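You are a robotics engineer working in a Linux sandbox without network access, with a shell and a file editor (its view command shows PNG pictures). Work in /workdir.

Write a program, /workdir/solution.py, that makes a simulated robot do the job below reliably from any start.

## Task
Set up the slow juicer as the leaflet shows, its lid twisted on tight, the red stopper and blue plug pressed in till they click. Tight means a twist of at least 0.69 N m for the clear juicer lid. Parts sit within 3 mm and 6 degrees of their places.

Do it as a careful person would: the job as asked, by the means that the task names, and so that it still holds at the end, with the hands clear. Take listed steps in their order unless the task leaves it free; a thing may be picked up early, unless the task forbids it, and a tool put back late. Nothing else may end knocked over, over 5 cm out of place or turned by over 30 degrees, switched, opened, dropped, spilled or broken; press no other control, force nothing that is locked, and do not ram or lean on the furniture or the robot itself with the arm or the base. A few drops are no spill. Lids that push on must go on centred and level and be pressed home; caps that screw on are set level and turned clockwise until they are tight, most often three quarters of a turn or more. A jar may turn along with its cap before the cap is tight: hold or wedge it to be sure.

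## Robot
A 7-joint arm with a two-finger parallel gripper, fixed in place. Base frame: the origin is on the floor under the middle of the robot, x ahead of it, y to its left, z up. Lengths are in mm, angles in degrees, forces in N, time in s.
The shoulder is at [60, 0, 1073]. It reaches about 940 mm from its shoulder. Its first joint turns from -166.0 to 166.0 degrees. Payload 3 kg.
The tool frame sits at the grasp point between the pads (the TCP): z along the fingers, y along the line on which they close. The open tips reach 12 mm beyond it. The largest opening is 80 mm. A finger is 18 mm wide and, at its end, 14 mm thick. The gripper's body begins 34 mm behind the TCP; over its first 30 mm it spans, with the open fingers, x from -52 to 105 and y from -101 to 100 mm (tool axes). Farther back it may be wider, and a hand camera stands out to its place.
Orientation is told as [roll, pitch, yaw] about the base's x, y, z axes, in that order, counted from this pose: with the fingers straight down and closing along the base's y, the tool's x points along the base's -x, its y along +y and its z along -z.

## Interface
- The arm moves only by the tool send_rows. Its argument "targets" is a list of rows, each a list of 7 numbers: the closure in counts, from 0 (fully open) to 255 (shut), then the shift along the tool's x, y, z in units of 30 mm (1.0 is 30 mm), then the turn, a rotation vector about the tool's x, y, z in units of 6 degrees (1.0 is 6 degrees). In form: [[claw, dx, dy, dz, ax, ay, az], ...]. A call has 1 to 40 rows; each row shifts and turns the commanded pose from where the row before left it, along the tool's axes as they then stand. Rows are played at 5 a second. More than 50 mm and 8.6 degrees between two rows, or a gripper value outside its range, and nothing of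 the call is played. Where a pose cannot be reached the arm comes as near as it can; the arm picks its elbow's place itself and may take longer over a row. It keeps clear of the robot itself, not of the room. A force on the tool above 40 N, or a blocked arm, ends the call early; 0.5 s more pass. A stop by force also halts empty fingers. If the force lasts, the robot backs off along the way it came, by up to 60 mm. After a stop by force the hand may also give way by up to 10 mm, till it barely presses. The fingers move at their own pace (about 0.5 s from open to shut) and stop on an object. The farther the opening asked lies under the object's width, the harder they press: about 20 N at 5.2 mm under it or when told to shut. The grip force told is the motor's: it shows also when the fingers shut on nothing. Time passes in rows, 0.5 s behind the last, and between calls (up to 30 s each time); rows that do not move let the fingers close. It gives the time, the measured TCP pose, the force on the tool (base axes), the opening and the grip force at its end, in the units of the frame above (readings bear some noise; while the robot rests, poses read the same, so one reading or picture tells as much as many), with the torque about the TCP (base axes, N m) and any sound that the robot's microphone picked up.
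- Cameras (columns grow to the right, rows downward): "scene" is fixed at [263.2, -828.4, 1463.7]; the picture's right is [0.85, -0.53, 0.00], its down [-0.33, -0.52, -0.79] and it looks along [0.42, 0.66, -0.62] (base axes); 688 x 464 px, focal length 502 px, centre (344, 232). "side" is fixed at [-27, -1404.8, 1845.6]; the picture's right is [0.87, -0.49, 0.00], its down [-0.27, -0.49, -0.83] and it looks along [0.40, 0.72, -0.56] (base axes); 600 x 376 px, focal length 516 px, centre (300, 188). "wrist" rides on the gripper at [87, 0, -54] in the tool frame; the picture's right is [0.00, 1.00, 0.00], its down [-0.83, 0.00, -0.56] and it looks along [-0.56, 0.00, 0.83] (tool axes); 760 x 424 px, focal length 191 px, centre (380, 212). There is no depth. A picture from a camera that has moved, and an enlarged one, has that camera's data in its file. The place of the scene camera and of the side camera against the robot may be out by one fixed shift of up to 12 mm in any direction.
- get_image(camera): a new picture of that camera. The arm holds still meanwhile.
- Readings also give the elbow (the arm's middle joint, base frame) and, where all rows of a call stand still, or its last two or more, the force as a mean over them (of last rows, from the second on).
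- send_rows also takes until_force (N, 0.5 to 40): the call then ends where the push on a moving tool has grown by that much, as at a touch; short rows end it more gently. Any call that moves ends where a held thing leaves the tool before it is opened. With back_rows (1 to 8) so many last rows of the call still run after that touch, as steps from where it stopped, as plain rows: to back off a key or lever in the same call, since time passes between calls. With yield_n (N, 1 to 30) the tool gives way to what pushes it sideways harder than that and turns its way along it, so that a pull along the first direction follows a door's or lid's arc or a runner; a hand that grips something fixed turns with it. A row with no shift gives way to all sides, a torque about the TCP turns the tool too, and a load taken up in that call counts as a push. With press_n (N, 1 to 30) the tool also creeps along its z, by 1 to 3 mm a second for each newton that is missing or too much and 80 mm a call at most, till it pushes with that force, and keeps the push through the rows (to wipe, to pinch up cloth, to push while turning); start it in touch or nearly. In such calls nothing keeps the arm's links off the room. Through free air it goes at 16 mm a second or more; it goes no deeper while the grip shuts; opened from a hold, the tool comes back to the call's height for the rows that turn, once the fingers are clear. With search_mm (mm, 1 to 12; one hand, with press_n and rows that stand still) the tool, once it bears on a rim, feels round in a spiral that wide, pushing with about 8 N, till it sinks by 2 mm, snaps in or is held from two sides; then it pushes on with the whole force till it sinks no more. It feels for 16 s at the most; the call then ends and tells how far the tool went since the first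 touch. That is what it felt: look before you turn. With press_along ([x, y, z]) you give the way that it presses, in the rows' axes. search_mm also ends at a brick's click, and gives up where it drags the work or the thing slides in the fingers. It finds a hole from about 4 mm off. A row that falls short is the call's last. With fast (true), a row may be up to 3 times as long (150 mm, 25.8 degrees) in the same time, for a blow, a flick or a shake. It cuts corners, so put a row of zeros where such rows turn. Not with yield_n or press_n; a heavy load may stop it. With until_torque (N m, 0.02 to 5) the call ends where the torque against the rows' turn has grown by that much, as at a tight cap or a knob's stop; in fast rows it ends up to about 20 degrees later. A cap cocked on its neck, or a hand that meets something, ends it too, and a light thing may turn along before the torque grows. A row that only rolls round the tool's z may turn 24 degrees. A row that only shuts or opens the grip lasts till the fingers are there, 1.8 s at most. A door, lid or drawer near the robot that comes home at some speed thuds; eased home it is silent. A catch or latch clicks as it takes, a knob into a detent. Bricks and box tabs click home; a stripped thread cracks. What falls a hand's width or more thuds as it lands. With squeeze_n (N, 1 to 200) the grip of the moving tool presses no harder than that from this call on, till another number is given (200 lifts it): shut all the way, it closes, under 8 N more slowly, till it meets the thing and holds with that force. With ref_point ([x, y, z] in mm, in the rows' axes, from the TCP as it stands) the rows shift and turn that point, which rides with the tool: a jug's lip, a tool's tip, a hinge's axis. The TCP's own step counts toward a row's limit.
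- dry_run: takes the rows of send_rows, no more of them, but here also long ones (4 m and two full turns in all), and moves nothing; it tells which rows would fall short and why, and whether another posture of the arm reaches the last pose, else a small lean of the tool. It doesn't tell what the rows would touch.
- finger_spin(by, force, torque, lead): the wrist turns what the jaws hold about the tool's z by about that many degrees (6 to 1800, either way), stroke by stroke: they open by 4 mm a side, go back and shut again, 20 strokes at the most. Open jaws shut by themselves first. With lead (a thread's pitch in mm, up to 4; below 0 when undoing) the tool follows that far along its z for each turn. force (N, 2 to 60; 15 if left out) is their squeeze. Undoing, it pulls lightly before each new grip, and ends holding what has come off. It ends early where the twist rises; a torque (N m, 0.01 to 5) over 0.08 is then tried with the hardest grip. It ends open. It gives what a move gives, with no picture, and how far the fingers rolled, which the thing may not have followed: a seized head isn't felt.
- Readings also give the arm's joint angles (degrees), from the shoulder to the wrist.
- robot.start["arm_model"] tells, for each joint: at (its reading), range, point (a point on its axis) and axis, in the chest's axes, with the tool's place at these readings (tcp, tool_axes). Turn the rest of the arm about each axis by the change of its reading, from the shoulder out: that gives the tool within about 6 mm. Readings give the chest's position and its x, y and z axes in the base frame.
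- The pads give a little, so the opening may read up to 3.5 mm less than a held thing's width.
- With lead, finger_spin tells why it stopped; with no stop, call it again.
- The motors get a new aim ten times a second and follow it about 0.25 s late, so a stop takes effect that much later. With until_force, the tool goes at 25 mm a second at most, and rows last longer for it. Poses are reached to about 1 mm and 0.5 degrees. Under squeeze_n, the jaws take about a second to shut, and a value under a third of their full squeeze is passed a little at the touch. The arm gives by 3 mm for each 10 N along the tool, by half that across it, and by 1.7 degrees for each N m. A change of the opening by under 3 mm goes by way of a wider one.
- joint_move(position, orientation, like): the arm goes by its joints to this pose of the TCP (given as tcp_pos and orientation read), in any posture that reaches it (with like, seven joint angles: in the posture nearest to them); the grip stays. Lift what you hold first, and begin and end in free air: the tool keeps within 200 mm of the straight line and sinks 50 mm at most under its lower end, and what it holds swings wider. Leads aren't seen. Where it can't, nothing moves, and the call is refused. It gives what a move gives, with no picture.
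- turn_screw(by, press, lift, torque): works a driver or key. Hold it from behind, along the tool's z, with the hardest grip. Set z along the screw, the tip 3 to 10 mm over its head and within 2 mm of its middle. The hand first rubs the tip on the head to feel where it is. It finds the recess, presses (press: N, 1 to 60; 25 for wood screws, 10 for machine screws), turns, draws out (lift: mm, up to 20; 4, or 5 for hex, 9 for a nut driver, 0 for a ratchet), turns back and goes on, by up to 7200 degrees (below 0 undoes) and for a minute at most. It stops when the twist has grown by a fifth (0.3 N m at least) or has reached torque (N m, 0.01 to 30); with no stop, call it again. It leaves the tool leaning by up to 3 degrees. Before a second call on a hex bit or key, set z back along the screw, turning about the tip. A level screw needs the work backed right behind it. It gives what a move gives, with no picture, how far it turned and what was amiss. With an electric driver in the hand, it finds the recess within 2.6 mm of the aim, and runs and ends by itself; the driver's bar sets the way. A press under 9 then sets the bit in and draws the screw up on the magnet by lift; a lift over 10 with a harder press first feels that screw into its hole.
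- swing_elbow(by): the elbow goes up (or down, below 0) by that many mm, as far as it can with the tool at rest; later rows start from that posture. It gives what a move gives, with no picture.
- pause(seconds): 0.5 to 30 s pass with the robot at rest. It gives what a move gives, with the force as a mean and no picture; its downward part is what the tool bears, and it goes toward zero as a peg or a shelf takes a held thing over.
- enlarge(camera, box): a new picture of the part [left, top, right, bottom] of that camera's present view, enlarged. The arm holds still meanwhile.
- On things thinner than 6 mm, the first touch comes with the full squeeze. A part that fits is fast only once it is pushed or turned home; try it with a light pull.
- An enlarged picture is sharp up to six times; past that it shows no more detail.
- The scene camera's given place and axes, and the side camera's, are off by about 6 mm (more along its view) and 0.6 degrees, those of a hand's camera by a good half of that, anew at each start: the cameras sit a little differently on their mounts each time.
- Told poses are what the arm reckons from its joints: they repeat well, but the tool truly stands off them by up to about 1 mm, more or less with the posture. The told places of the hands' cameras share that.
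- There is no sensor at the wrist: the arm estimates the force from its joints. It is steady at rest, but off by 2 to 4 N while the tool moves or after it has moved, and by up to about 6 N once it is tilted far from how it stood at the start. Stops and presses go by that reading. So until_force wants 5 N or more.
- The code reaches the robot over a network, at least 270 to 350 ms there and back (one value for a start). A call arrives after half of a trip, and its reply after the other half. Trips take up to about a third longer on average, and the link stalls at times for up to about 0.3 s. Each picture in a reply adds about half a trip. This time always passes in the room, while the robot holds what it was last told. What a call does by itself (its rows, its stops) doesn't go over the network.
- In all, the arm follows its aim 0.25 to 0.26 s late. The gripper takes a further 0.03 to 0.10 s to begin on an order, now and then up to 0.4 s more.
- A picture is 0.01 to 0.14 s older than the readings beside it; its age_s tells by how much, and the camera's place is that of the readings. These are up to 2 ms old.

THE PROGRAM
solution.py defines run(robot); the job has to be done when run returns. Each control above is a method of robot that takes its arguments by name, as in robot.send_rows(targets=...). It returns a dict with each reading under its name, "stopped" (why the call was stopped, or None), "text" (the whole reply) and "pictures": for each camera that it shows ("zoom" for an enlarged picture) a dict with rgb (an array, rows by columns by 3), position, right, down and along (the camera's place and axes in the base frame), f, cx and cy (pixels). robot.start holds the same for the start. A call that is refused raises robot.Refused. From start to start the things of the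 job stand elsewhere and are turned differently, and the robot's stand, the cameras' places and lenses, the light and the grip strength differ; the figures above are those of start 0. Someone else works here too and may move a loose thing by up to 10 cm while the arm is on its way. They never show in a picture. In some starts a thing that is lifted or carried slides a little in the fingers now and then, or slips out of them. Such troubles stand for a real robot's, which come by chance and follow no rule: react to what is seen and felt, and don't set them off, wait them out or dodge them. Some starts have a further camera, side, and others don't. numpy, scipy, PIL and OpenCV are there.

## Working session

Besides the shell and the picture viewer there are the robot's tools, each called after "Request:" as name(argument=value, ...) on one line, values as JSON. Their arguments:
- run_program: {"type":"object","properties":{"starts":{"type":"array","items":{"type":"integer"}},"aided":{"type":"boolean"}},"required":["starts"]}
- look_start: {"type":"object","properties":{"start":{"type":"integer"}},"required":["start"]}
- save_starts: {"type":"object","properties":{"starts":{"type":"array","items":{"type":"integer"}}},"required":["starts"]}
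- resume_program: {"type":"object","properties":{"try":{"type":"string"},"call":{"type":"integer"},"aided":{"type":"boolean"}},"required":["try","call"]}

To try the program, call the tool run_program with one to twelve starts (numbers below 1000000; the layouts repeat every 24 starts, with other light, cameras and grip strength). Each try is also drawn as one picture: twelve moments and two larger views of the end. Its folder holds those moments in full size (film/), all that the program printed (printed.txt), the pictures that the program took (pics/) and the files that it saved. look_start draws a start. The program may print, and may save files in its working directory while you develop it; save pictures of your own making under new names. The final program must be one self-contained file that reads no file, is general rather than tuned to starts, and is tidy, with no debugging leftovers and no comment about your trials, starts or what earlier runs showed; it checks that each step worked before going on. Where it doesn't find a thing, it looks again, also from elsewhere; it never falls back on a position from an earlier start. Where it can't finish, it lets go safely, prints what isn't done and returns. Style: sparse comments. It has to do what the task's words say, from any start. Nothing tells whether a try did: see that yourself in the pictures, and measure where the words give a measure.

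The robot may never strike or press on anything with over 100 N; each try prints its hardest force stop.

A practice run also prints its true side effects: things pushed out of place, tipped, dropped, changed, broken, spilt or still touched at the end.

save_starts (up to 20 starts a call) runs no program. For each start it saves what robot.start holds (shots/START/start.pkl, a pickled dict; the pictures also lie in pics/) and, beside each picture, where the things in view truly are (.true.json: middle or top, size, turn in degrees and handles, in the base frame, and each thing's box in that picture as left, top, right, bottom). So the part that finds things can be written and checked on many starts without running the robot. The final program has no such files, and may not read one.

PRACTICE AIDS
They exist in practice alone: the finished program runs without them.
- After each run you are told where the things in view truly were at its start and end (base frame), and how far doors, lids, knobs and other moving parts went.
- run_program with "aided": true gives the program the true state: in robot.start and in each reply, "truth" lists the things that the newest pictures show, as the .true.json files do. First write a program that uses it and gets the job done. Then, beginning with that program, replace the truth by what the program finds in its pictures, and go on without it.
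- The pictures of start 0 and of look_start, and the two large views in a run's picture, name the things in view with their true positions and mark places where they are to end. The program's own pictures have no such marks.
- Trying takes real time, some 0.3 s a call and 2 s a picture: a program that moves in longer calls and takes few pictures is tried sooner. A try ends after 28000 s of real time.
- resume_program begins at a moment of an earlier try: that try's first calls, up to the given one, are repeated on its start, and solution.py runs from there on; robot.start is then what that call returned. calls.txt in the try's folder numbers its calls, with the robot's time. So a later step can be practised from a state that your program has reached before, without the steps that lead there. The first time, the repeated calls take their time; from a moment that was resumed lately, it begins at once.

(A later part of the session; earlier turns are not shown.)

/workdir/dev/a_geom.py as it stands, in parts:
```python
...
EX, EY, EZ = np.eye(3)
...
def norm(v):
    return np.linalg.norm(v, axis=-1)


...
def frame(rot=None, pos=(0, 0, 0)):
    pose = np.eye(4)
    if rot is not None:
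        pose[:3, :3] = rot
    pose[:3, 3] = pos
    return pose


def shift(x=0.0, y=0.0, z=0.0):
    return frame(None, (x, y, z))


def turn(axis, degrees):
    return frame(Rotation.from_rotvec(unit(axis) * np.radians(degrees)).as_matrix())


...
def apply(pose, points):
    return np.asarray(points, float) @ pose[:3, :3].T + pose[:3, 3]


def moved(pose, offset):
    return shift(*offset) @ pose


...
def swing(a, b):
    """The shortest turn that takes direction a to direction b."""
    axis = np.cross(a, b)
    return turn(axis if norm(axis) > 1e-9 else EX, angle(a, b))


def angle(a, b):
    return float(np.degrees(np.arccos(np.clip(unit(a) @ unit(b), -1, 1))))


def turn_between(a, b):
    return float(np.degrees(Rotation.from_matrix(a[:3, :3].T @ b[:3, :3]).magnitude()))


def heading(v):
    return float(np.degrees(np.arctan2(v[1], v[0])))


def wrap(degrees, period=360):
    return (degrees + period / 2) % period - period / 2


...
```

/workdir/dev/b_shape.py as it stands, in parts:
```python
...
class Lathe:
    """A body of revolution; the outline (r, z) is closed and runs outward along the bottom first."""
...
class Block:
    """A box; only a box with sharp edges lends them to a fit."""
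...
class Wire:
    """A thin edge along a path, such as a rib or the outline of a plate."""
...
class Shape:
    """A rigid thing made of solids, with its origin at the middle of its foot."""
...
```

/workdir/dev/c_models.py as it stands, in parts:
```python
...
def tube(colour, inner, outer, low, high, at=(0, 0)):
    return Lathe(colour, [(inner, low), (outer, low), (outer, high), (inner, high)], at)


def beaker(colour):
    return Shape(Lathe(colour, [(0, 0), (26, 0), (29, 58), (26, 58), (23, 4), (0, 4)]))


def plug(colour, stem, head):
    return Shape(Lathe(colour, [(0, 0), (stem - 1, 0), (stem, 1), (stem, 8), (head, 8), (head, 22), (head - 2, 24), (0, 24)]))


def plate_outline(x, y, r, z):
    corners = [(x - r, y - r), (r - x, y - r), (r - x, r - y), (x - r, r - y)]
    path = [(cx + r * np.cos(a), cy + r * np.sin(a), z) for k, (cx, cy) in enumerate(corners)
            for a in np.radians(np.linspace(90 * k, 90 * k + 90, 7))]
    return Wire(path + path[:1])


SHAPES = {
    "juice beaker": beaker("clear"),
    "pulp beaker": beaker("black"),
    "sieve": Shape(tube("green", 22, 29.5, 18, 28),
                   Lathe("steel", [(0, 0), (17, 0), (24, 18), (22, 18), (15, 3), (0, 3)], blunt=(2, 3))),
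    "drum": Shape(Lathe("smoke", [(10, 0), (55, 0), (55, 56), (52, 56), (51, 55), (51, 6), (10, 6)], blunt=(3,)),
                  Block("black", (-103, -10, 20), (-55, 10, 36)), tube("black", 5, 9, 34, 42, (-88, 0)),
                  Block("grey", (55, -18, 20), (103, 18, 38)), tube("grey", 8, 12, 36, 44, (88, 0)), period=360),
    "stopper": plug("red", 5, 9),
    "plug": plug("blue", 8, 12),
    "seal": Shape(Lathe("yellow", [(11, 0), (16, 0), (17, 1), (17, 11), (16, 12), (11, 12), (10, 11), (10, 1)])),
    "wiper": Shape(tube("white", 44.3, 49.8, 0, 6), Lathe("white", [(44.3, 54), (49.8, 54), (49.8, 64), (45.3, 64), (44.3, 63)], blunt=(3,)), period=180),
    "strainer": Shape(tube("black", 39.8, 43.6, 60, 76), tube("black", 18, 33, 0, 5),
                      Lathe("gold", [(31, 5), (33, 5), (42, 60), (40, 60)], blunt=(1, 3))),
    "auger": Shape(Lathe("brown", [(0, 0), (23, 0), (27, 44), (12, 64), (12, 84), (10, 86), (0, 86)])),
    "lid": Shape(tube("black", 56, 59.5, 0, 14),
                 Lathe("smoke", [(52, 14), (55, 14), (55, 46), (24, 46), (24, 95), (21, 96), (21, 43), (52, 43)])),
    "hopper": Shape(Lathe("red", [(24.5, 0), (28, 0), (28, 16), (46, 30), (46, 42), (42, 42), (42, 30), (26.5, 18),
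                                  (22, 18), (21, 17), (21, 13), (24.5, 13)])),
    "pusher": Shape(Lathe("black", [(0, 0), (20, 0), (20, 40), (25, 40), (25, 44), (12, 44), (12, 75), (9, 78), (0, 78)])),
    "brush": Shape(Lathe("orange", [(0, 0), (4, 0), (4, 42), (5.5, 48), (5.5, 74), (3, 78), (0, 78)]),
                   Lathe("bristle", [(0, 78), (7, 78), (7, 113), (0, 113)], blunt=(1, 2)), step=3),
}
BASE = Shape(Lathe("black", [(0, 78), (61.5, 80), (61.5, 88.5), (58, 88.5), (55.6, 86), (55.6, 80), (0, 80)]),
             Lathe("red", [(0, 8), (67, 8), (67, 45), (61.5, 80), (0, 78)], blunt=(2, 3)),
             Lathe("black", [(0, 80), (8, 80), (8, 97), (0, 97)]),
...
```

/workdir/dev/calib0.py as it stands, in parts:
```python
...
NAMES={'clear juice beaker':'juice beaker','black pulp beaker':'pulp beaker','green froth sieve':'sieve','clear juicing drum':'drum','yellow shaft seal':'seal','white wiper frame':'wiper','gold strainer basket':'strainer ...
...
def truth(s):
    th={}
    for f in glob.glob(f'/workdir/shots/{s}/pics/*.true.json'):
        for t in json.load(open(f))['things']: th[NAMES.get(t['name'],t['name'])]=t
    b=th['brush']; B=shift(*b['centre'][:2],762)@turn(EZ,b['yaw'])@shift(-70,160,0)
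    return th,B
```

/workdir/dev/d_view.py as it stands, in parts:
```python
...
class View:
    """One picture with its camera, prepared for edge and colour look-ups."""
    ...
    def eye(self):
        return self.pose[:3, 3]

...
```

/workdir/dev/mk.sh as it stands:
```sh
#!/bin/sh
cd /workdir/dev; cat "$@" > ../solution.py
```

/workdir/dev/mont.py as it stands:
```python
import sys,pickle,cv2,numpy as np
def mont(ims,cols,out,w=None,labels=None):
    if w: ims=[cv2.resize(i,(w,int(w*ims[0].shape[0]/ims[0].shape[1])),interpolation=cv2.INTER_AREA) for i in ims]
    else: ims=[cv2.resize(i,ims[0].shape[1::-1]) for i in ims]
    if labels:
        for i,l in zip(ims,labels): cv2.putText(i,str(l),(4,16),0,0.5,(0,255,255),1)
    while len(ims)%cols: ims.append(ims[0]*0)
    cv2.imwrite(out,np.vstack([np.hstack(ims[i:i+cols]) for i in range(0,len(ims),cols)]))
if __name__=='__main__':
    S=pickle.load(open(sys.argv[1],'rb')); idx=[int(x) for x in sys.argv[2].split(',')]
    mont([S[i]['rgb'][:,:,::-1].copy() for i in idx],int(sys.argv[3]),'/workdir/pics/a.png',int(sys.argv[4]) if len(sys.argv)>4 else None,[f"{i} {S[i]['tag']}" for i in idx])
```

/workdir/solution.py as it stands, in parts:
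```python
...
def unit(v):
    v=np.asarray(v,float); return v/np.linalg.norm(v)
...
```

View /workdir/pics/a.png

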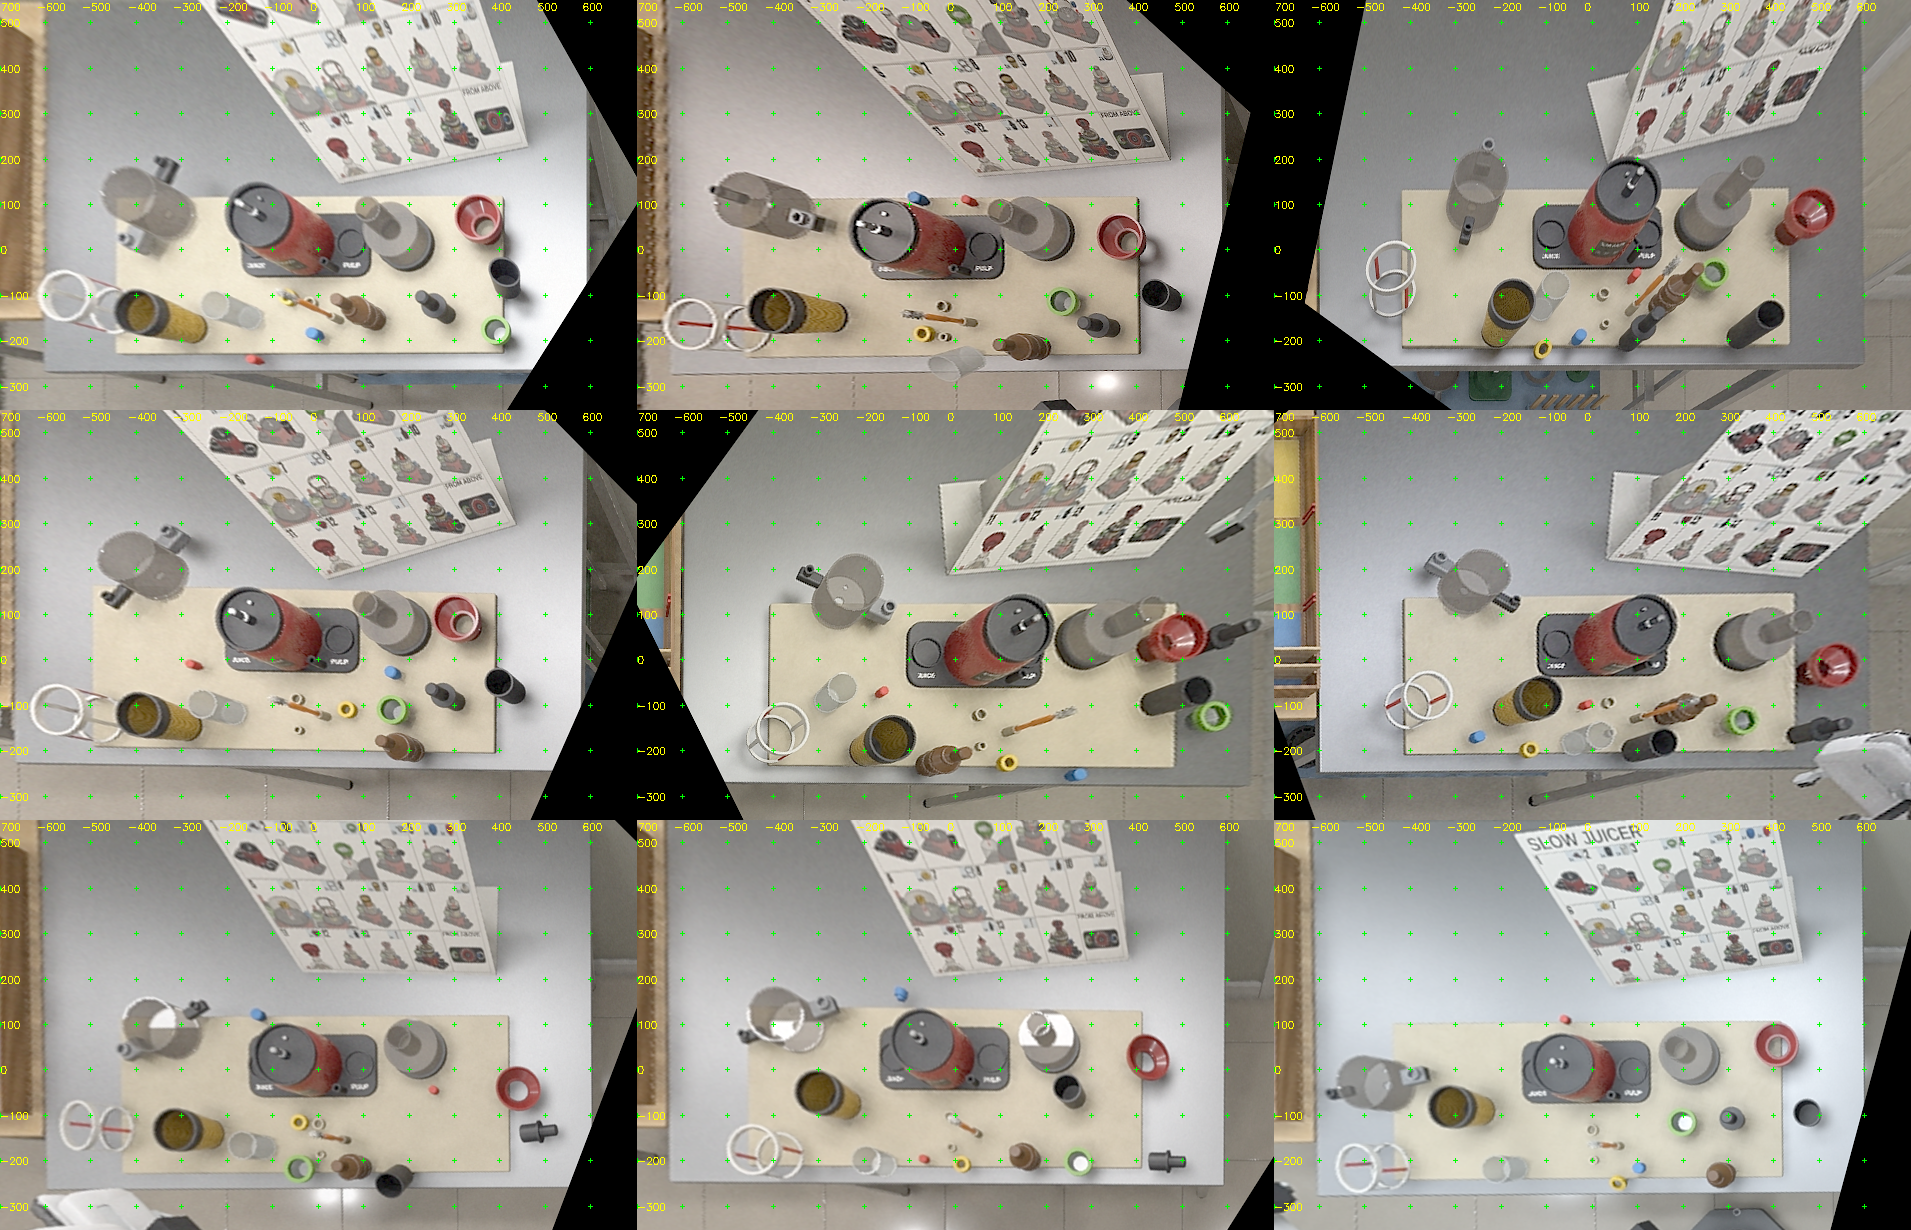

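```bash
cd /workdir/dev
python3 - <<'E'
s=open('c_models.py').read()
head=s[:s.index('def beaker')]
body='''def beaker(colour):
    return Shape(Lathe(colour, [(0, 0), (25.8, 0), (29, 58), (26, 58), (23, 4.2), (0, 4.2)]))


def plug(colour, stem, head):
    return Shape(Lathe(colour, [(0, 0), (stem - 1.4, 0), (stem, 1.4), (stem, 8), (head, 8), (head, 22),
                                (head - 2, 24), (0, 24)], blunt=(2, 3)))


def plate_outline(x, y, r, z):
    corners = [(x - r, y - r), (r - x, y - r), (r - x, r - y), (x - r, r - y)]
    path = [(cx + r * np.cos(a), cy + r * np.sin(a), z) for k, (cx, cy) in enumerate(corners)
            for a in np.radians(np.linspace(90 * k, 90 * k + 90, 7))]
    return Wire(path + path[:1])


def strut(colour, degrees):
    return Block(colour, (45, -4, 6), (49.5, 4, 54), turn(EZ, degrees), sharp=True)


SHAPES = {
    "juice beaker": beaker("clear"),
    "pulp beaker": beaker("black"),
    "sieve": Shape(tube("green", 21.9, 29.5, 18, 28),
                   Lathe("steel", [(0, 0), (17, 0), (24.3, 18), (22, 18), (15, 3), (0, 3)], blunt=(2, 3))),
    "drum": Shape(Lathe("smoke", [(10, 0.5), (55, 0.5), (55, 56), (52, 56), (51, 55), (51, 6), (10, 6)], blunt=(0, 3)),
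                  Block("black", (-102, -10, 18), (-54, 10, 34)), tube("black", 5.4, 9, 34, 42, (-88, 0)),
                  Block("grey", (54, -17, 16), (102, 17, 34)), tube("grey", 8.7, 12.5, 34, 42, (86, 0)), period=360),
    "stopper": plug("red", 4.9, 9),
    "plug": plug("blue", 7.8, 12),
    "seal": Shape(Lathe("yellow", [(11, 0), (16, 0), (17, 0.9), (17, 11), (16, 12), (11, 12), (9.9, 11), (9.9, 0.9)],
                        blunt=(0, 1))),
    "wiper": Shape(tube("white", 44.5, 49.8, 0, 6),
                   Lathe("white", [(44.5, 54), (49.8, 54), (49.8, 64), (45.4, 64), (44.5, 63)], blunt=(3,)),
                   strut("white", 0), strut("red", 90), strut("white", 180), strut("red", 270), period=180),
    "strainer": Shape(tube("black", 39.9, 43.7, 60, 76), tube("black", 17.8, 32.9, 0, 4.3),
                      Lathe("gold", [(30.2, 4.3), (32.8, 4.3), (42.9, 60), (40, 60)], blunt=(1, 2, 3))),
    "auger": Shape(Lathe("brown", [(0, 0), (23.4, 0), (27, 44), (12, 64), (12, 84), (10, 86), (0, 86)])),
    "lid": Shape(tube("black", 55.6, 59.4, 0, 14),
                 Lathe("smoke", [(51, 14), (55, 14), (55, 46.2), (24, 46.2), (24, 95.2), (23, 96), (21, 96), (21, 42.5),
                                 (51, 42.5)], blunt=(0, 1, 5, 8))),
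    "hopper": Shape(Lathe("red", [(24.5, 0), (28.2, 0), (28.2, 16.8), (45.9, 30), (45.9, 42), (41.9, 42), (41.9, 30),
                                  (26.5, 18), (22, 18), (21, 17), (21, 14), (24.5, 14)], blunt=(8,))),
    "pusher": Shape(Lathe("black", [(0, 0), (19.8, 0), (20, 38.5), (25, 38.5), (25, 43.2), (13, 43.2), (13, 75),
                                    (10, 78), (0, 78)])),
    "brush": Shape(Lathe("orange", [(0, 0), (4.3, 0), (4.3, 43), (6, 49.5), (6, 74), (3, 80), (0, 80)], blunt=(2, 3, 4, 5)),
                   Lathe("bristle", [(0, 80), (7.5, 80), (7.5, 113), (0, 113)], blunt=(1, 2)), step=2.5),
}
BASE = Shape(Lathe("black", [(0, 79), (61.2, 79), (61.2, 88.5), (57.8, 88.5), (55.8, 86.4), (55.8, 80), (0, 80)]),
             Lathe("red", [(0, 6), (66.2, 6), (66.2, 46), (62, 79), (0, 79)], blunt=(2, 3)),
             Lathe("black", [(0, 80), (9.5, 80), (9.5, 95), (8, 96.5), (0, 96.5)]),
             Lathe("steel", [(0, 96.5), (6.6, 96.5), (6.6, 113), (4.4, 116), (0, 116)], blunt=(1,)),
             Lathe("steel", [(0, 80), (3.8, 80), (3.8, 85.5), (0, 85.5)], (0, 32)),
             tube("black", 27, 30, 6, 12, (-101, 0)), tube("black", 27, 30, 6, 12, (101, 0)),
             tube("black", 5, 8.5, 6, 32, (68, -54)),
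             plate_outline(137.5, 67.5, 25, 6), period=360)


'''
open('c_models.py','w').write(head+body)
E
cat > f_arm.py <<'E'
# ---------------------------------------------------------------- the arm

DOWN = frame(np.diag([-1.0, 1.0, -1.0]))
MOUNT = frame(np.array([[0, 1, 0], [-0.8272, 0, -0.5619], [-0.5619, 0, 0.8272]]).T, (87, 0, -53))
SHOULDER = np.array([60.0, 0.0, 1073.0])
UPPER_ARM, FOREARM, WRIST_OFFSET, WRIST_TO_TCP = 326.6, 392.8, 88.0, 207.0


def posture(tools):
    """Stretch (mm), the three wrist angles, and wrist and elbow places for tool poses, with the elbow up."""
    z = tools[..., :3, 2]
    hub = tools[..., :3, 3] - WRIST_TO_TCP * z - SHOULDER
    forearm = unit(hub * [1, 1, 0])
    for _ in range(8):
        link = unit(forearm - (forearm * z).sum(-1, keepdims=True) * z)
        wrist = hub - WRIST_OFFSET * link
        stretch, out = norm(wrist), unit(wrist * [1, 1, 0])
        cos = (stretch ** 2 + FOREARM ** 2 - UPPER_ARM ** 2) / (2 * stretch * FOREARM)
        pitch = (np.arcsin(wrist[..., 2] / stretch) - np.arccos(np.clip(cos, -1, 1)))[..., None]
        forearm = unit(forearm + out * np.cos(pitch - 0.2116) + EZ * np.sin(pitch - 0.2116))
    hinge, level = unit(np.cross(forearm, z)), np.cross(EZ, out)
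    roll = np.degrees(np.arctan2((np.cross(level, hinge) * forearm).sum(-1), (level * hinge).sum(-1)))
    bend = np.degrees(np.arccos(np.clip((forearm * z).sum(-1), -1, 1)))
    spin = np.degrees(np.arctan2((link * tools[..., :3, 1]).sum(-1), -(link * tools[..., :3, 0]).sum(-1)))
    elbow = wrist - FOREARM * (out * np.cos(pitch) + EZ * np.sin(pitch))
    return stretch, roll, bend, wrap(spin + 45) - 45, wrist + SHOULDER, elbow + SHOULDER


def strain(tools):
    """0 for an easy posture, 1 at the limit of what the arm does well."""
    stretch, roll, bend, spin, _, _ = posture(tools)
    return np.max([(stretch - 660) / 52, (330 - stretch) / 80, (np.abs(roll) - 60) / 50, (40 - bend) / 24,
                   (np.abs(spin + 45) - 120) / 34, np.zeros_like(spin)], axis=0)


def aimed(position, yaw, lean=(0, 0)):
    """A tool pose: fingers down, turned by yaw, then their tips swung toward lean (x, y in degrees)."""
    tip = Rotation.from_rotvec(np.radians([lean[1], -lean[0], 0])).as_matrix()
    return frame(tip @ (turn(EZ, yaw) @ DOWN)[:3, :3], position)


def attitude(tool):
    """Yaw, counted on the side that the wrist can turn through, and lean of a tool pose."""
    z = tool[:3, 2]
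    upright = swing(z, -EZ) @ tool
    outward = heading(tool[:3, 3] - SHOULDER)
    _, roll, _, spin, _, _ = posture(tool)
    near = outward - spin - roll * 0.85
    return near + wrap(heading(-upright[:3, 0]) - near), unit(z[:2]) * angle(z, -EZ)


def between(a, b, step=40.0, degrees=8.0):
    """Poses along the straight way from a to b, without a."""
    (yaw_a, lean_a), (yaw_b, lean_b) = attitude(a), attitude(b)
    if turn_between(a, b) < 20:
        yaw_b = yaw_a + wrap(yaw_b - yaw_a)
    swept = np.hypot(yaw_b - yaw_a, norm(lean_b - lean_a))
    count = int(max(1, np.ceil(norm(b[:3, 3] - a[:3, 3]) / step), np.ceil(swept / degrees)))
    return [aimed(a[:3, 3] + s * (b[:3, 3] - a[:3, 3]), yaw_a + s * (yaw_b - yaw_a), lean_a + s * (lean_b - lean_a))
            for s in np.arange(1, count + 1) / count]


class Arm:
    def __init__(self, robot):
        self.robot, self.claw, self.mount = robot, 0.0, MOUNT
        self.note(robot.start)

    def note(self, reply):
        self.reply = reply
        self.tool = frame(Rotation.from_euler("xyz", reply["orientation"], degrees=True).as_matrix(),
                          reply["tcp_pos"]) @ DOWN
        self.force, self.width = np.array(reply["ft_force"]), reply["grip_width"]
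        return reply

    def rows(self, poses):
        rows = []
        for a, b in zip([self.tool, *poses], poses):
            step = inv(a) @ b
            spin = np.degrees(Rotation.from_matrix(step[:3, :3]).as_rotvec())
            rows.append([float(v) for v in (self.claw, *step[:3, 3] / 30, *spin / 6)])
        return rows

    def follow(self, poses, **options):
        """Plays the poses; False if something stopped the arm."""
        for first in range(0, len(poses), 40):
            if self.note(self.robot.send_rows(targets=self.rows(poses[first:first + 40]), **options))["stopped"]:
                return False
        return True

    def go(self, goal, step=40.0, **options):
        return self.follow(between(self.tool, goal, step, min(8.0, step)), **options)

    def set_claw(self, opening):
        self.claw = float(np.clip(255 * (1 - opening / 80), 0, 255))

    def grip(self, opening, **options):
        self.set_claw(opening)
        self.follow([self.tool], **options)

    def look(self, points=None):
        """A picture from the hand camera, enlarged on the points."""
        box = [157, 0, 603, 249]
        if points is not None:
            q = apply(inv(self.tool @ self.mount), points)
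            pixels = np.clip([380, 212] + 191 * q[:, :2] / np.maximum(q[:, 2:], 10), 0, [760, 424])
            zoom = np.clip((np.array([760, 424]) / (np.ptp(pixels, axis=0) + 8)).min(), 1, 6)
            half = np.array([380, 212]) / zoom
            middle = np.clip((pixels.min(0) + pixels.max(0)) / 2, half, [760, 424] - half)
            box = [int(round(v)) for v in (*middle - half, *middle + half)]
        return View(self.robot.enlarge(camera="wrist", box=box)["pictures"]["zoom"], self.tool, self.mount)


E
cat > t8.py <<'E'
from calib0 import *
exec(open('f_arm.py').read())
S,P,mount=pickle.load(open('cal0.pkl','rb'))
for s in S[::5]:
    T=frame(s['R'],s['p']); print(s['q'],np.array(posture(T)[:4]),round(float(strain(T)),2),attitude(T)[0].round())
E
python3 t8.py
```

```text
[-1.9, 36.4, -5.3, 68.1, 2.1, 85.5, -6.7] [673.6   -0.94  85.61  -5.26] 0.26 -0.0
[3.7, 25.2, 11.7, 114.0, 14.3, 14.9, -31.7] [526.79  27.23  16.83 -40.77] 0.97 32.0
[8.6, 13.5, -3.1, 118.7, 0.7, 56.3, -0.6] [502.37  -0.14  56.46  -0.03] 0.0 6.0
[-12.7, 6.3, 14.8, 144.9, 75.1, 3.1, -84.0] [375.22  77.11   4.66 -85.07] 1.47 11.0
[-14.3, 18.0, -8.6, 110.1, 3.1, 60.5, -2.1] [538.86   0.11  60.54  -0.08] 0.0 -22.0
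[-33.6, 10.6, 0.7, 135.8, 42.3, 8.7, -54.0] [421.39  42.53   8.95 -54.12] 1.29 -20.0
[-163.8, -51.5, 114.7, 101.8, 41.4, 52.3, 43.2] [565.47 -19.12  45.21  79.67] 0.14 -105.0
[-163.6, -81.8, 92.3, 86.2, 81.5, 71.4, 2.0] [609.29 -14.32  40.33  44.51] 0.0 -71.0
[-139.5, -35.9, 88.8, 144.1, 102.7, 57.6, -116.7] [ 382.33   87.91   25.83 -120.1 ] 0.59 -5.0
[-140.4, -83.6, 95.6, 100.8, 82.7, 48.6, 3.3] [564.86 -50.17  26.97  78.93] 0.54 -63.0
[-112.8, -63.9, 90.1, 126.0, 60.7, 61.3, 28.8] [449.21 -22.22  40.27  83.75] 0.26 -82.0
[-91.8, -5.3, 66.2, 134.0, 26.9, 46.1, -89.3] [427.55  20.5   44.54 -84.84] 0.0 45.0
[-78.4, -26.7, 49.3, 167.9, 98.1, 48.2, -129.7] [ 250.42   92.12   29.69 -131.76] 0.99 18.0
[-102.6, -20.4, 127.4, 133.7, 137.9, -22.2, -79.2] [328.17 -78.46  22.38 112.22] 1.09 -34.0
[-163.1, 24.9, 164.5, 167.9, 162.3, 2.1, -171.8] [ 235.01  148.74    4.34 -150.45] 1.77 10.0
[-137.1, -10.3, 161.2, 123.0, 164.7, -26.0, -148.1] [323.59 -33.73  11.13  41.32] 1.2 6.0
[-127.3, -15.6, 163.1, 116.0, 164.4, -24.5, -148.0] [365.89 -44.17   8.69  50.31] 1.3 18.0
[-124.9, -34.9, 153.8, 90.0, 164.1, -32.7, -125.1] [475.04 -59.37  20.51  84.48] 0.81 -7.0
```

```bash
cd /workdir/dev; df -h /workdir | tail -1; cat > e3.py <<'E'
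import pickle
def run(robot):
    a=Arm(robot); th={t['name']:t for t in robot.start['truth']}
    b=th['orange cleaning brush']; B=shift(*b['centre'][:2],762)@turn(EZ,b['yaw'])@shift(-70,160,0)
    shots=[]
    def look(tag,pts=None):
        v=a.look(pts); shots.append(dict(tag=tag,rgb=v.rgb,f=v.f,cx=v.centre[0]+.5,cy=v.centre[1]+.5,tool=a.tool,right=EX,down=EY,along=EZ,q=a.reply['joint angles']))
    def aim(point,dist,yaw,lean,off):
        T=aimed((0,0,0),yaw,lean); ray=T[:3,:3]@[-np.sin(np.radians(off)),0,np.cos(np.radians(off))]
        return moved(T,point-dist*ray-T[:3,:3]@MOUNT[:3,3])
    out=heading(B[:3,3]-SHOULDER); o=unit((B[:3,3]-SHOULDER)[:2])
    for dy,dist,off in ((-95,300,12),(0,260,35),(95,300,12),(180,300,4)):
        T=aim(apply(B,(0,0,60)),dist,out+dy,(0,0),off); a.go(T); look('base',apply(B,BASE.cloud))
    face=heading(B[:3,1])
    for x in (-390,-130,130,390):
        T=aimed(apply(B,(x,-105,290)),face)
        while strain(T)>.7: T=moved(T,-10*unit((T[:3,3]-SHOULDER)*[1,1,0]))
        a.go(T); look('survey')
    for t in sorted(th.values(),key=lambda t:heading(np.array(t['centre'])-SHOULDER)):
        if 'board' in t['name'] or 'base' in t['name']: continue
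        X=np.array(t['centre']); out=heading(X-SHOULDER); o=unit((X-SHOULDER)[:2]); r=norm(t['size'])/2*.8+18
        for dy,dist,off in ((0,230,8),(40,200,36)):
            for lean in (0,10,20,30,40):
                T=aim(X,dist,out+dy,o*lean,off); T[2,3]=max(T[2,3],905)
                if posture(T)[0]<700: break
            a.go(T); look(t['name'],X+r*np.vstack([np.eye(3),-np.eye(3)]))
    pickle.dump(shots,open('shots.pkl','wb'))
    print(a.reply['joint angles'],a.reply['t'])
E
./mk.sh a_geom.py b_shape.py c_models.py d_view.py f_arm.py e3.py
```

```text
/dev/vda        252G  1.7G   80G   3% /
```

Request:
run_program(starts=[1,3,15,18], aided=true)

```text
start 1: the program ran to its end; ended at 101 s after 72 calls; force stops 0; side effects: none; picture: runs/005_start1/film.png
truly, at the start (base frame, mm): clear juice beaker middle [134.0, 365.0, 787.0], turned -120.0 degrees; black pulp beaker middle [523.0, 165.0, 779.0], turned -134.0 degrees; green froth sieve middle [373.0, 302.0, 776.0], turned 166.0 degrees; clear juicing drum middle [91.0, 863.0, 790.0], turned -64.0 degrees; yellow shaft seal middle [112.0, 474.0, 768.0], turned 102.0 degrees; white wiper frame middle [-144.0, 752.0, 794.0], turned 39.0 degrees; gold strainer basket middle [-4.0, 644.0, 800.0], turned -45.0 degrees; brown auger middle [257.0, 284.0, 805.0], turned 153.0 degrees; red hopper middle [555.0, 299.0, 783.0], turned 172.0 degrees; black pusher middle [395.0, 205.0, 801.0], turned -152.0 degrees; orange cleaning brush middle [197.0, 423.0, 818.0], turned -45.0 degrees; clear juicer lid middle [443.0, 445.0, 810.0], turned -45.0 degrees; red spout stopper middle [383.0, 595.0, 774.0], turned 120.0 degrees; blue pulp plug middle [311.0, 673.0, 774.0], turned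 -47.0 degrees
truly, at the end (base frame, mm): clear juice beaker middle [134.0, 365.0, 787.0], turned -120.0 degrees; black pulp beaker middle [523.0, 165.0, 779.0], turned -134.0 degrees; green froth sieve middle [373.0, 302.0, 776.0], turned 166.0 degrees; clear juicing drum middle [91.0, 863.0, 790.0], turned -64.0 degrees; yellow shaft seal middle [112.0, 474.0, 768.0], turned 102.0 degrees; white wiper frame middle [-144.0, 752.0, 794.0], turned 39.0 degrees; gold strainer basket middle [-4.0, 644.0, 800.0], turned -45.0 degrees; brown auger middle [257.0, 284.0, 805.0], turned 153.0 degrees; red hopper middle [555.0, 299.0, 783.0], turned 172.0 degrees; black pusher middle [395.0, 205.0, 801.0], turned -152.0 degrees; orange cleaning brush middle [197.0, 423.0, 818.0], turned -45.0 degrees; clear juicer lid middle [443.0, 445.0, 810.0], turned -45.0 degrees; red spout stopper middle [383.0, 595.0, 774.0], turned 120.0 degrees; blue pulp plug middle [311.0, 673.0, 774.0], turned -47.0 degrees; beige prep board middle [218.0, 543.0, 767.0], turned -45.0 degrees; tray divider middle [-320.0, 1081.0, 788.0], turned -45.0 degrees
[92.9, 49.7, 16.0, 69.4, -13.4, 62.8, -35.6] 100.6

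start 3: the program ran to its end; ended at 109 s after 72 calls; force stops 0; side effects: none; picture: runs/005_start3/film.png
truly, at the start (base frame, mm): clear juice beaker middle [418.0, 491.0, 791.0], turned -45.0 degrees; black pulp beaker middle [677.0, 146.0, 791.0], turned 120.0 degrees; green froth sieve middle [703.0, 283.0, 776.0], turned -170.0 degrees; clear juicing drum middle [469.0, 751.0, 790.0], turned 31.0 degrees; yellow shaft seal middle [361.0, 428.0, 763.0], turned 97.0 degrees; white wiper frame middle [215.0, 747.0, 790.0], turned 176.0 degrees; gold strainer basket middle [317.0, 524.0, 800.0], turned -126.0 degrees; brown auger middle [603.0, 313.0, 805.0], turned -45.0 degrees; red hopper middle [915.0, 229.0, 783.0], turned 124.0 degrees; black pusher middle [500.0, 308.0, 801.0], turned 33.0 degrees; orange cleaning brush middle [550.0, 352.0, 818.0], turned -45.0 degrees; clear juicer lid middle [796.0, 375.0, 810.0], turned -45.0 degrees; red spout stopper middle [595.0, 397.0, 774.0], turned -40.0 degrees; blue pulp plug middle [421.0, 390.0, 774.0], turned -161.0 degrees
truly, at the end (base frame, mm): clear juice beaker middle [418.0, 491.0, 791.0], turned -45.0 degrees; black pulp beaker middle [677.0, 146.0, 791.0], turned 120.0 degrees; green froth sieve middle [703.0, 283.0, 776.0], turned -170.0 degrees; clear juicing drum middle [469.0, 751.0, 790.0], turned 31.0 degrees; yellow shaft seal middle [361.0, 428.0, 763.0], turned 97.0 degrees; white wiper frame middle [215.0, 747.0, 790.0], turned 176.0 degrees; gold strainer basket middle [317.0, 524.0, 800.0], turned -126.0 degrees; brown auger middle [603.0, 313.0, 805.0], turned -45.0 degrees; red hopper middle [915.0, 229.0, 783.0], turned 124.0 degrees; black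 pusher middle [500.0, 308.0, 801.0], turned 33.0 degrees; orange cleaning brush middle [550.0, 352.0, 818.0], turned -45.0 degrees; clear juicer lid middle [796.0, 375.0, 810.0], turned -45.0 degrees; red spout stopper middle [595.0, 397.0, 774.0], turned -40.0 degrees; blue pulp plug middle [421.0, 390.0, 774.0], turned -161.0 degrees; tray divider middle [34.0, 1010.0, 788.0], turned -45.0 degrees; tray divider middle [58.0, 1035.0, 788.0], turned -45.0 degrees
[57.0, 48.2, 28.0, 76.1, -23.3, 61.2, -29.9] 108.3

start 15: the program ran to its end; ended at 104 s after 72 calls; force stops 0; side effects: none; picture: runs/005_start15/film.png
truly, at the start (base frame, mm): clear juice beaker middle [378.0, 362.0, 791.0], turned -16.0 degrees; black pulp beaker middle [534.0, 103.0, 786.0], turned -47.0 degrees; green froth sieve middle [409.0, 264.0, 776.0], turned -61.0 degrees; clear juicing drum middle [420.0, 668.0, 790.0], turned 166.0 degrees; yellow shaft seal middle [472.0, 342.0, 768.0], turned 177.0 degrees; white wiper frame middle [179.0, 620.0, 792.0], turned 37.0 degrees; gold strainer basket middle [315.0, 467.0, 800.0], turned -45.0 degrees; brown auger middle [494.0, 184.0, 805.0], turned 116.0 degrees; red hopper middle [851.0, 56.0, 778.0], turned 125.0 degrees; black pusher middle [820.0, -38.0, 775.0], turned -131.0 degrees; orange cleaning brush middle [515.0, 246.0, 818.0], turned -45.0 degrees; clear juicer lid middle [761.0, 269.0, 810.0], turned -45.0 degrees; red spout stopper middle [725.0, 182.0, 774.0], turned 135.0 degrees; blue pulp plug middle [577.0, 559.0, 774.0], turned -78.0 degrees
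truly, at the end (base frame, mm): clear juice beaker middle [378.0, 362.0, 791.0], turned -16.0 degrees; black pulp beaker middle [534.0, 103.0, 786.0], turned -47.0 degrees; green froth sieve middle [409.0, 264.0, 776.0], turned -61.0 degrees; clear juicing drum middle [420.0, 668.0, 790.0], turned 166.0 degrees; yellow shaft seal middle [472.0, 342.0, 768.0], turned 177.0 degrees; white wiper frame middle [179.0, 620.0, 792.0], turned 37.0 degrees; gold strainer basket middle [315.0, 467.0, 800.0], turned -45.0 degrees; brown auger middle [494.0, 184.0, 805.0], turned 116.0 degrees; red hopper middle [851.0, 56.0, 778.0], turned 125.0 degrees; black pusher middle [820.0, -38.0, 775.0], turned -131.0 degrees; orange cleaning brush middle [515.0, 246.0, 818.0], turned -45.0 degrees; clear juicer lid middle [761.0, 269.0, 810.0], turned -45.0 degrees; red spout stopper middle [725.0, 182.0, 774.0], turned 135.0 degrees; blue pulp plug middle [577.0, 559.0, 774.0], turned -78.0 degrees; tray divider middle [-2.0, 904.0, 788.0], turned -45.0 degrees; tray divider middle [23.0, 929.0, 788.0], turned -45.0 degrees
[39.7, 28.7, 40.0, 113.2, -25.0, 46.8, -26.2] 102.9

start 18: the program ran to its end; ended at 98 s after 72 calls; force stops 0; side effects: none; picture: runs/005_start18/film.png
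truly, at the start (base frame, mm): clear juice beaker middle [361.0, 374.0, 791.0], turned 12.0 degrees; black pulp beaker middle [752.0, 194.0, 791.0], turned -46.0 degrees; green froth sieve middle [661.0, 83.0, 776.0], turned 5.0 degrees; clear juicing drum middle [440.0, 708.0, 790.0], turned -23.0 degrees; yellow shaft seal middle [481.0, 257.0, 768.0], turned -110.0 degrees; white wiper frame middle [219.0, 542.0, 794.0], turned 53.0 degrees; gold strainer basket middle [395.0, 525.0, 800.0], turned -116.0 degrees; brown auger middle [590.0, 165.0, 805.0], turned 88.0 degrees; red hopper middle [913.0, 136.0, 781.0], turned -97.0 degrees; black pusher middle [796.0, -47.0, 774.0], turned 41.0 degrees; orange cleaning brush middle [550.0, 281.0, 818.0], turned -45.0 degrees; clear juicer lid middle [796.0, 304.0, 810.0], turned -45.0 degrees; red spout stopper middle [434.0, 317.0, 774.0], turned -19.0 degrees; blue pulp plug middle [643.0, 606.0, 762.0], turned -52.0 degrees
truly, at the end (base frame, mm): clear juice beaker middle [361.0, 374.0, 791.0], turned 12.0 degrees; black pulp beaker middle [752.0, 194.0, 791.0], turned -46.0 degrees; green froth sieve middle [661.0, 83.0, 776.0], turned 5.0 degrees; clear juicing drum middle [440.0, 708.0, 790.0], turned -23.0 degrees; yellow shaft seal middle [481.0, 257.0, 768.0], turned -110.0 degrees; white wiper frame middle [219.0, 542.0, 794.0], turned 53.0 degrees; gold strainer basket middle [395.0, 525.0, 800.0], turned -116.0 degrees; brown auger middle [590.0, 165.0, 805.0], turned 88.0 degrees; red hopper middle [913.0, 136.0, 781.0], turned -97.0 degrees; black pusher middle [796.0, -47.0, 774.0], turned 41.0 degrees; orange cleaning brush middle [550.0, 281.0, 818.0], turned -45.0 degrees; clear juicer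 lid middle [796.0, 304.0, 810.0], turned -45.0 degrees; red spout stopper middle [434.0, 317.0, 774.0], turned -19.0 degrees; blue pulp plug middle [643.0, 606.0, 762.0], turned -52.0 degrees; beige prep board middle [571.0, 402.0, 767.0], turned -45.0 degrees; juicer motor base middle [614.0, 444.0, 820.0], turned -45.0 degrees
[57.6, 13.5, 14.0, 128.5, -5.6, 38.8, -38.7] 97.9
```

```bash
cd /workdir/dev; python3 - <<'E'
import pickle
from mont import mont
ims=[]
for s,idx in ((1,(1,4,5)),(3,(3,5,7)),(15,(0,5,7)),(18,(2,4,6))):
    S=pickle.load(open(f'../runs/005_start{s}/shots.pkl','rb')); ims+=[S[i]['rgb'][:,:,::-1].copy() for i in idx]
mont(ims,3,'../pics/a.png',620)
E
```

```text
(no output)
```

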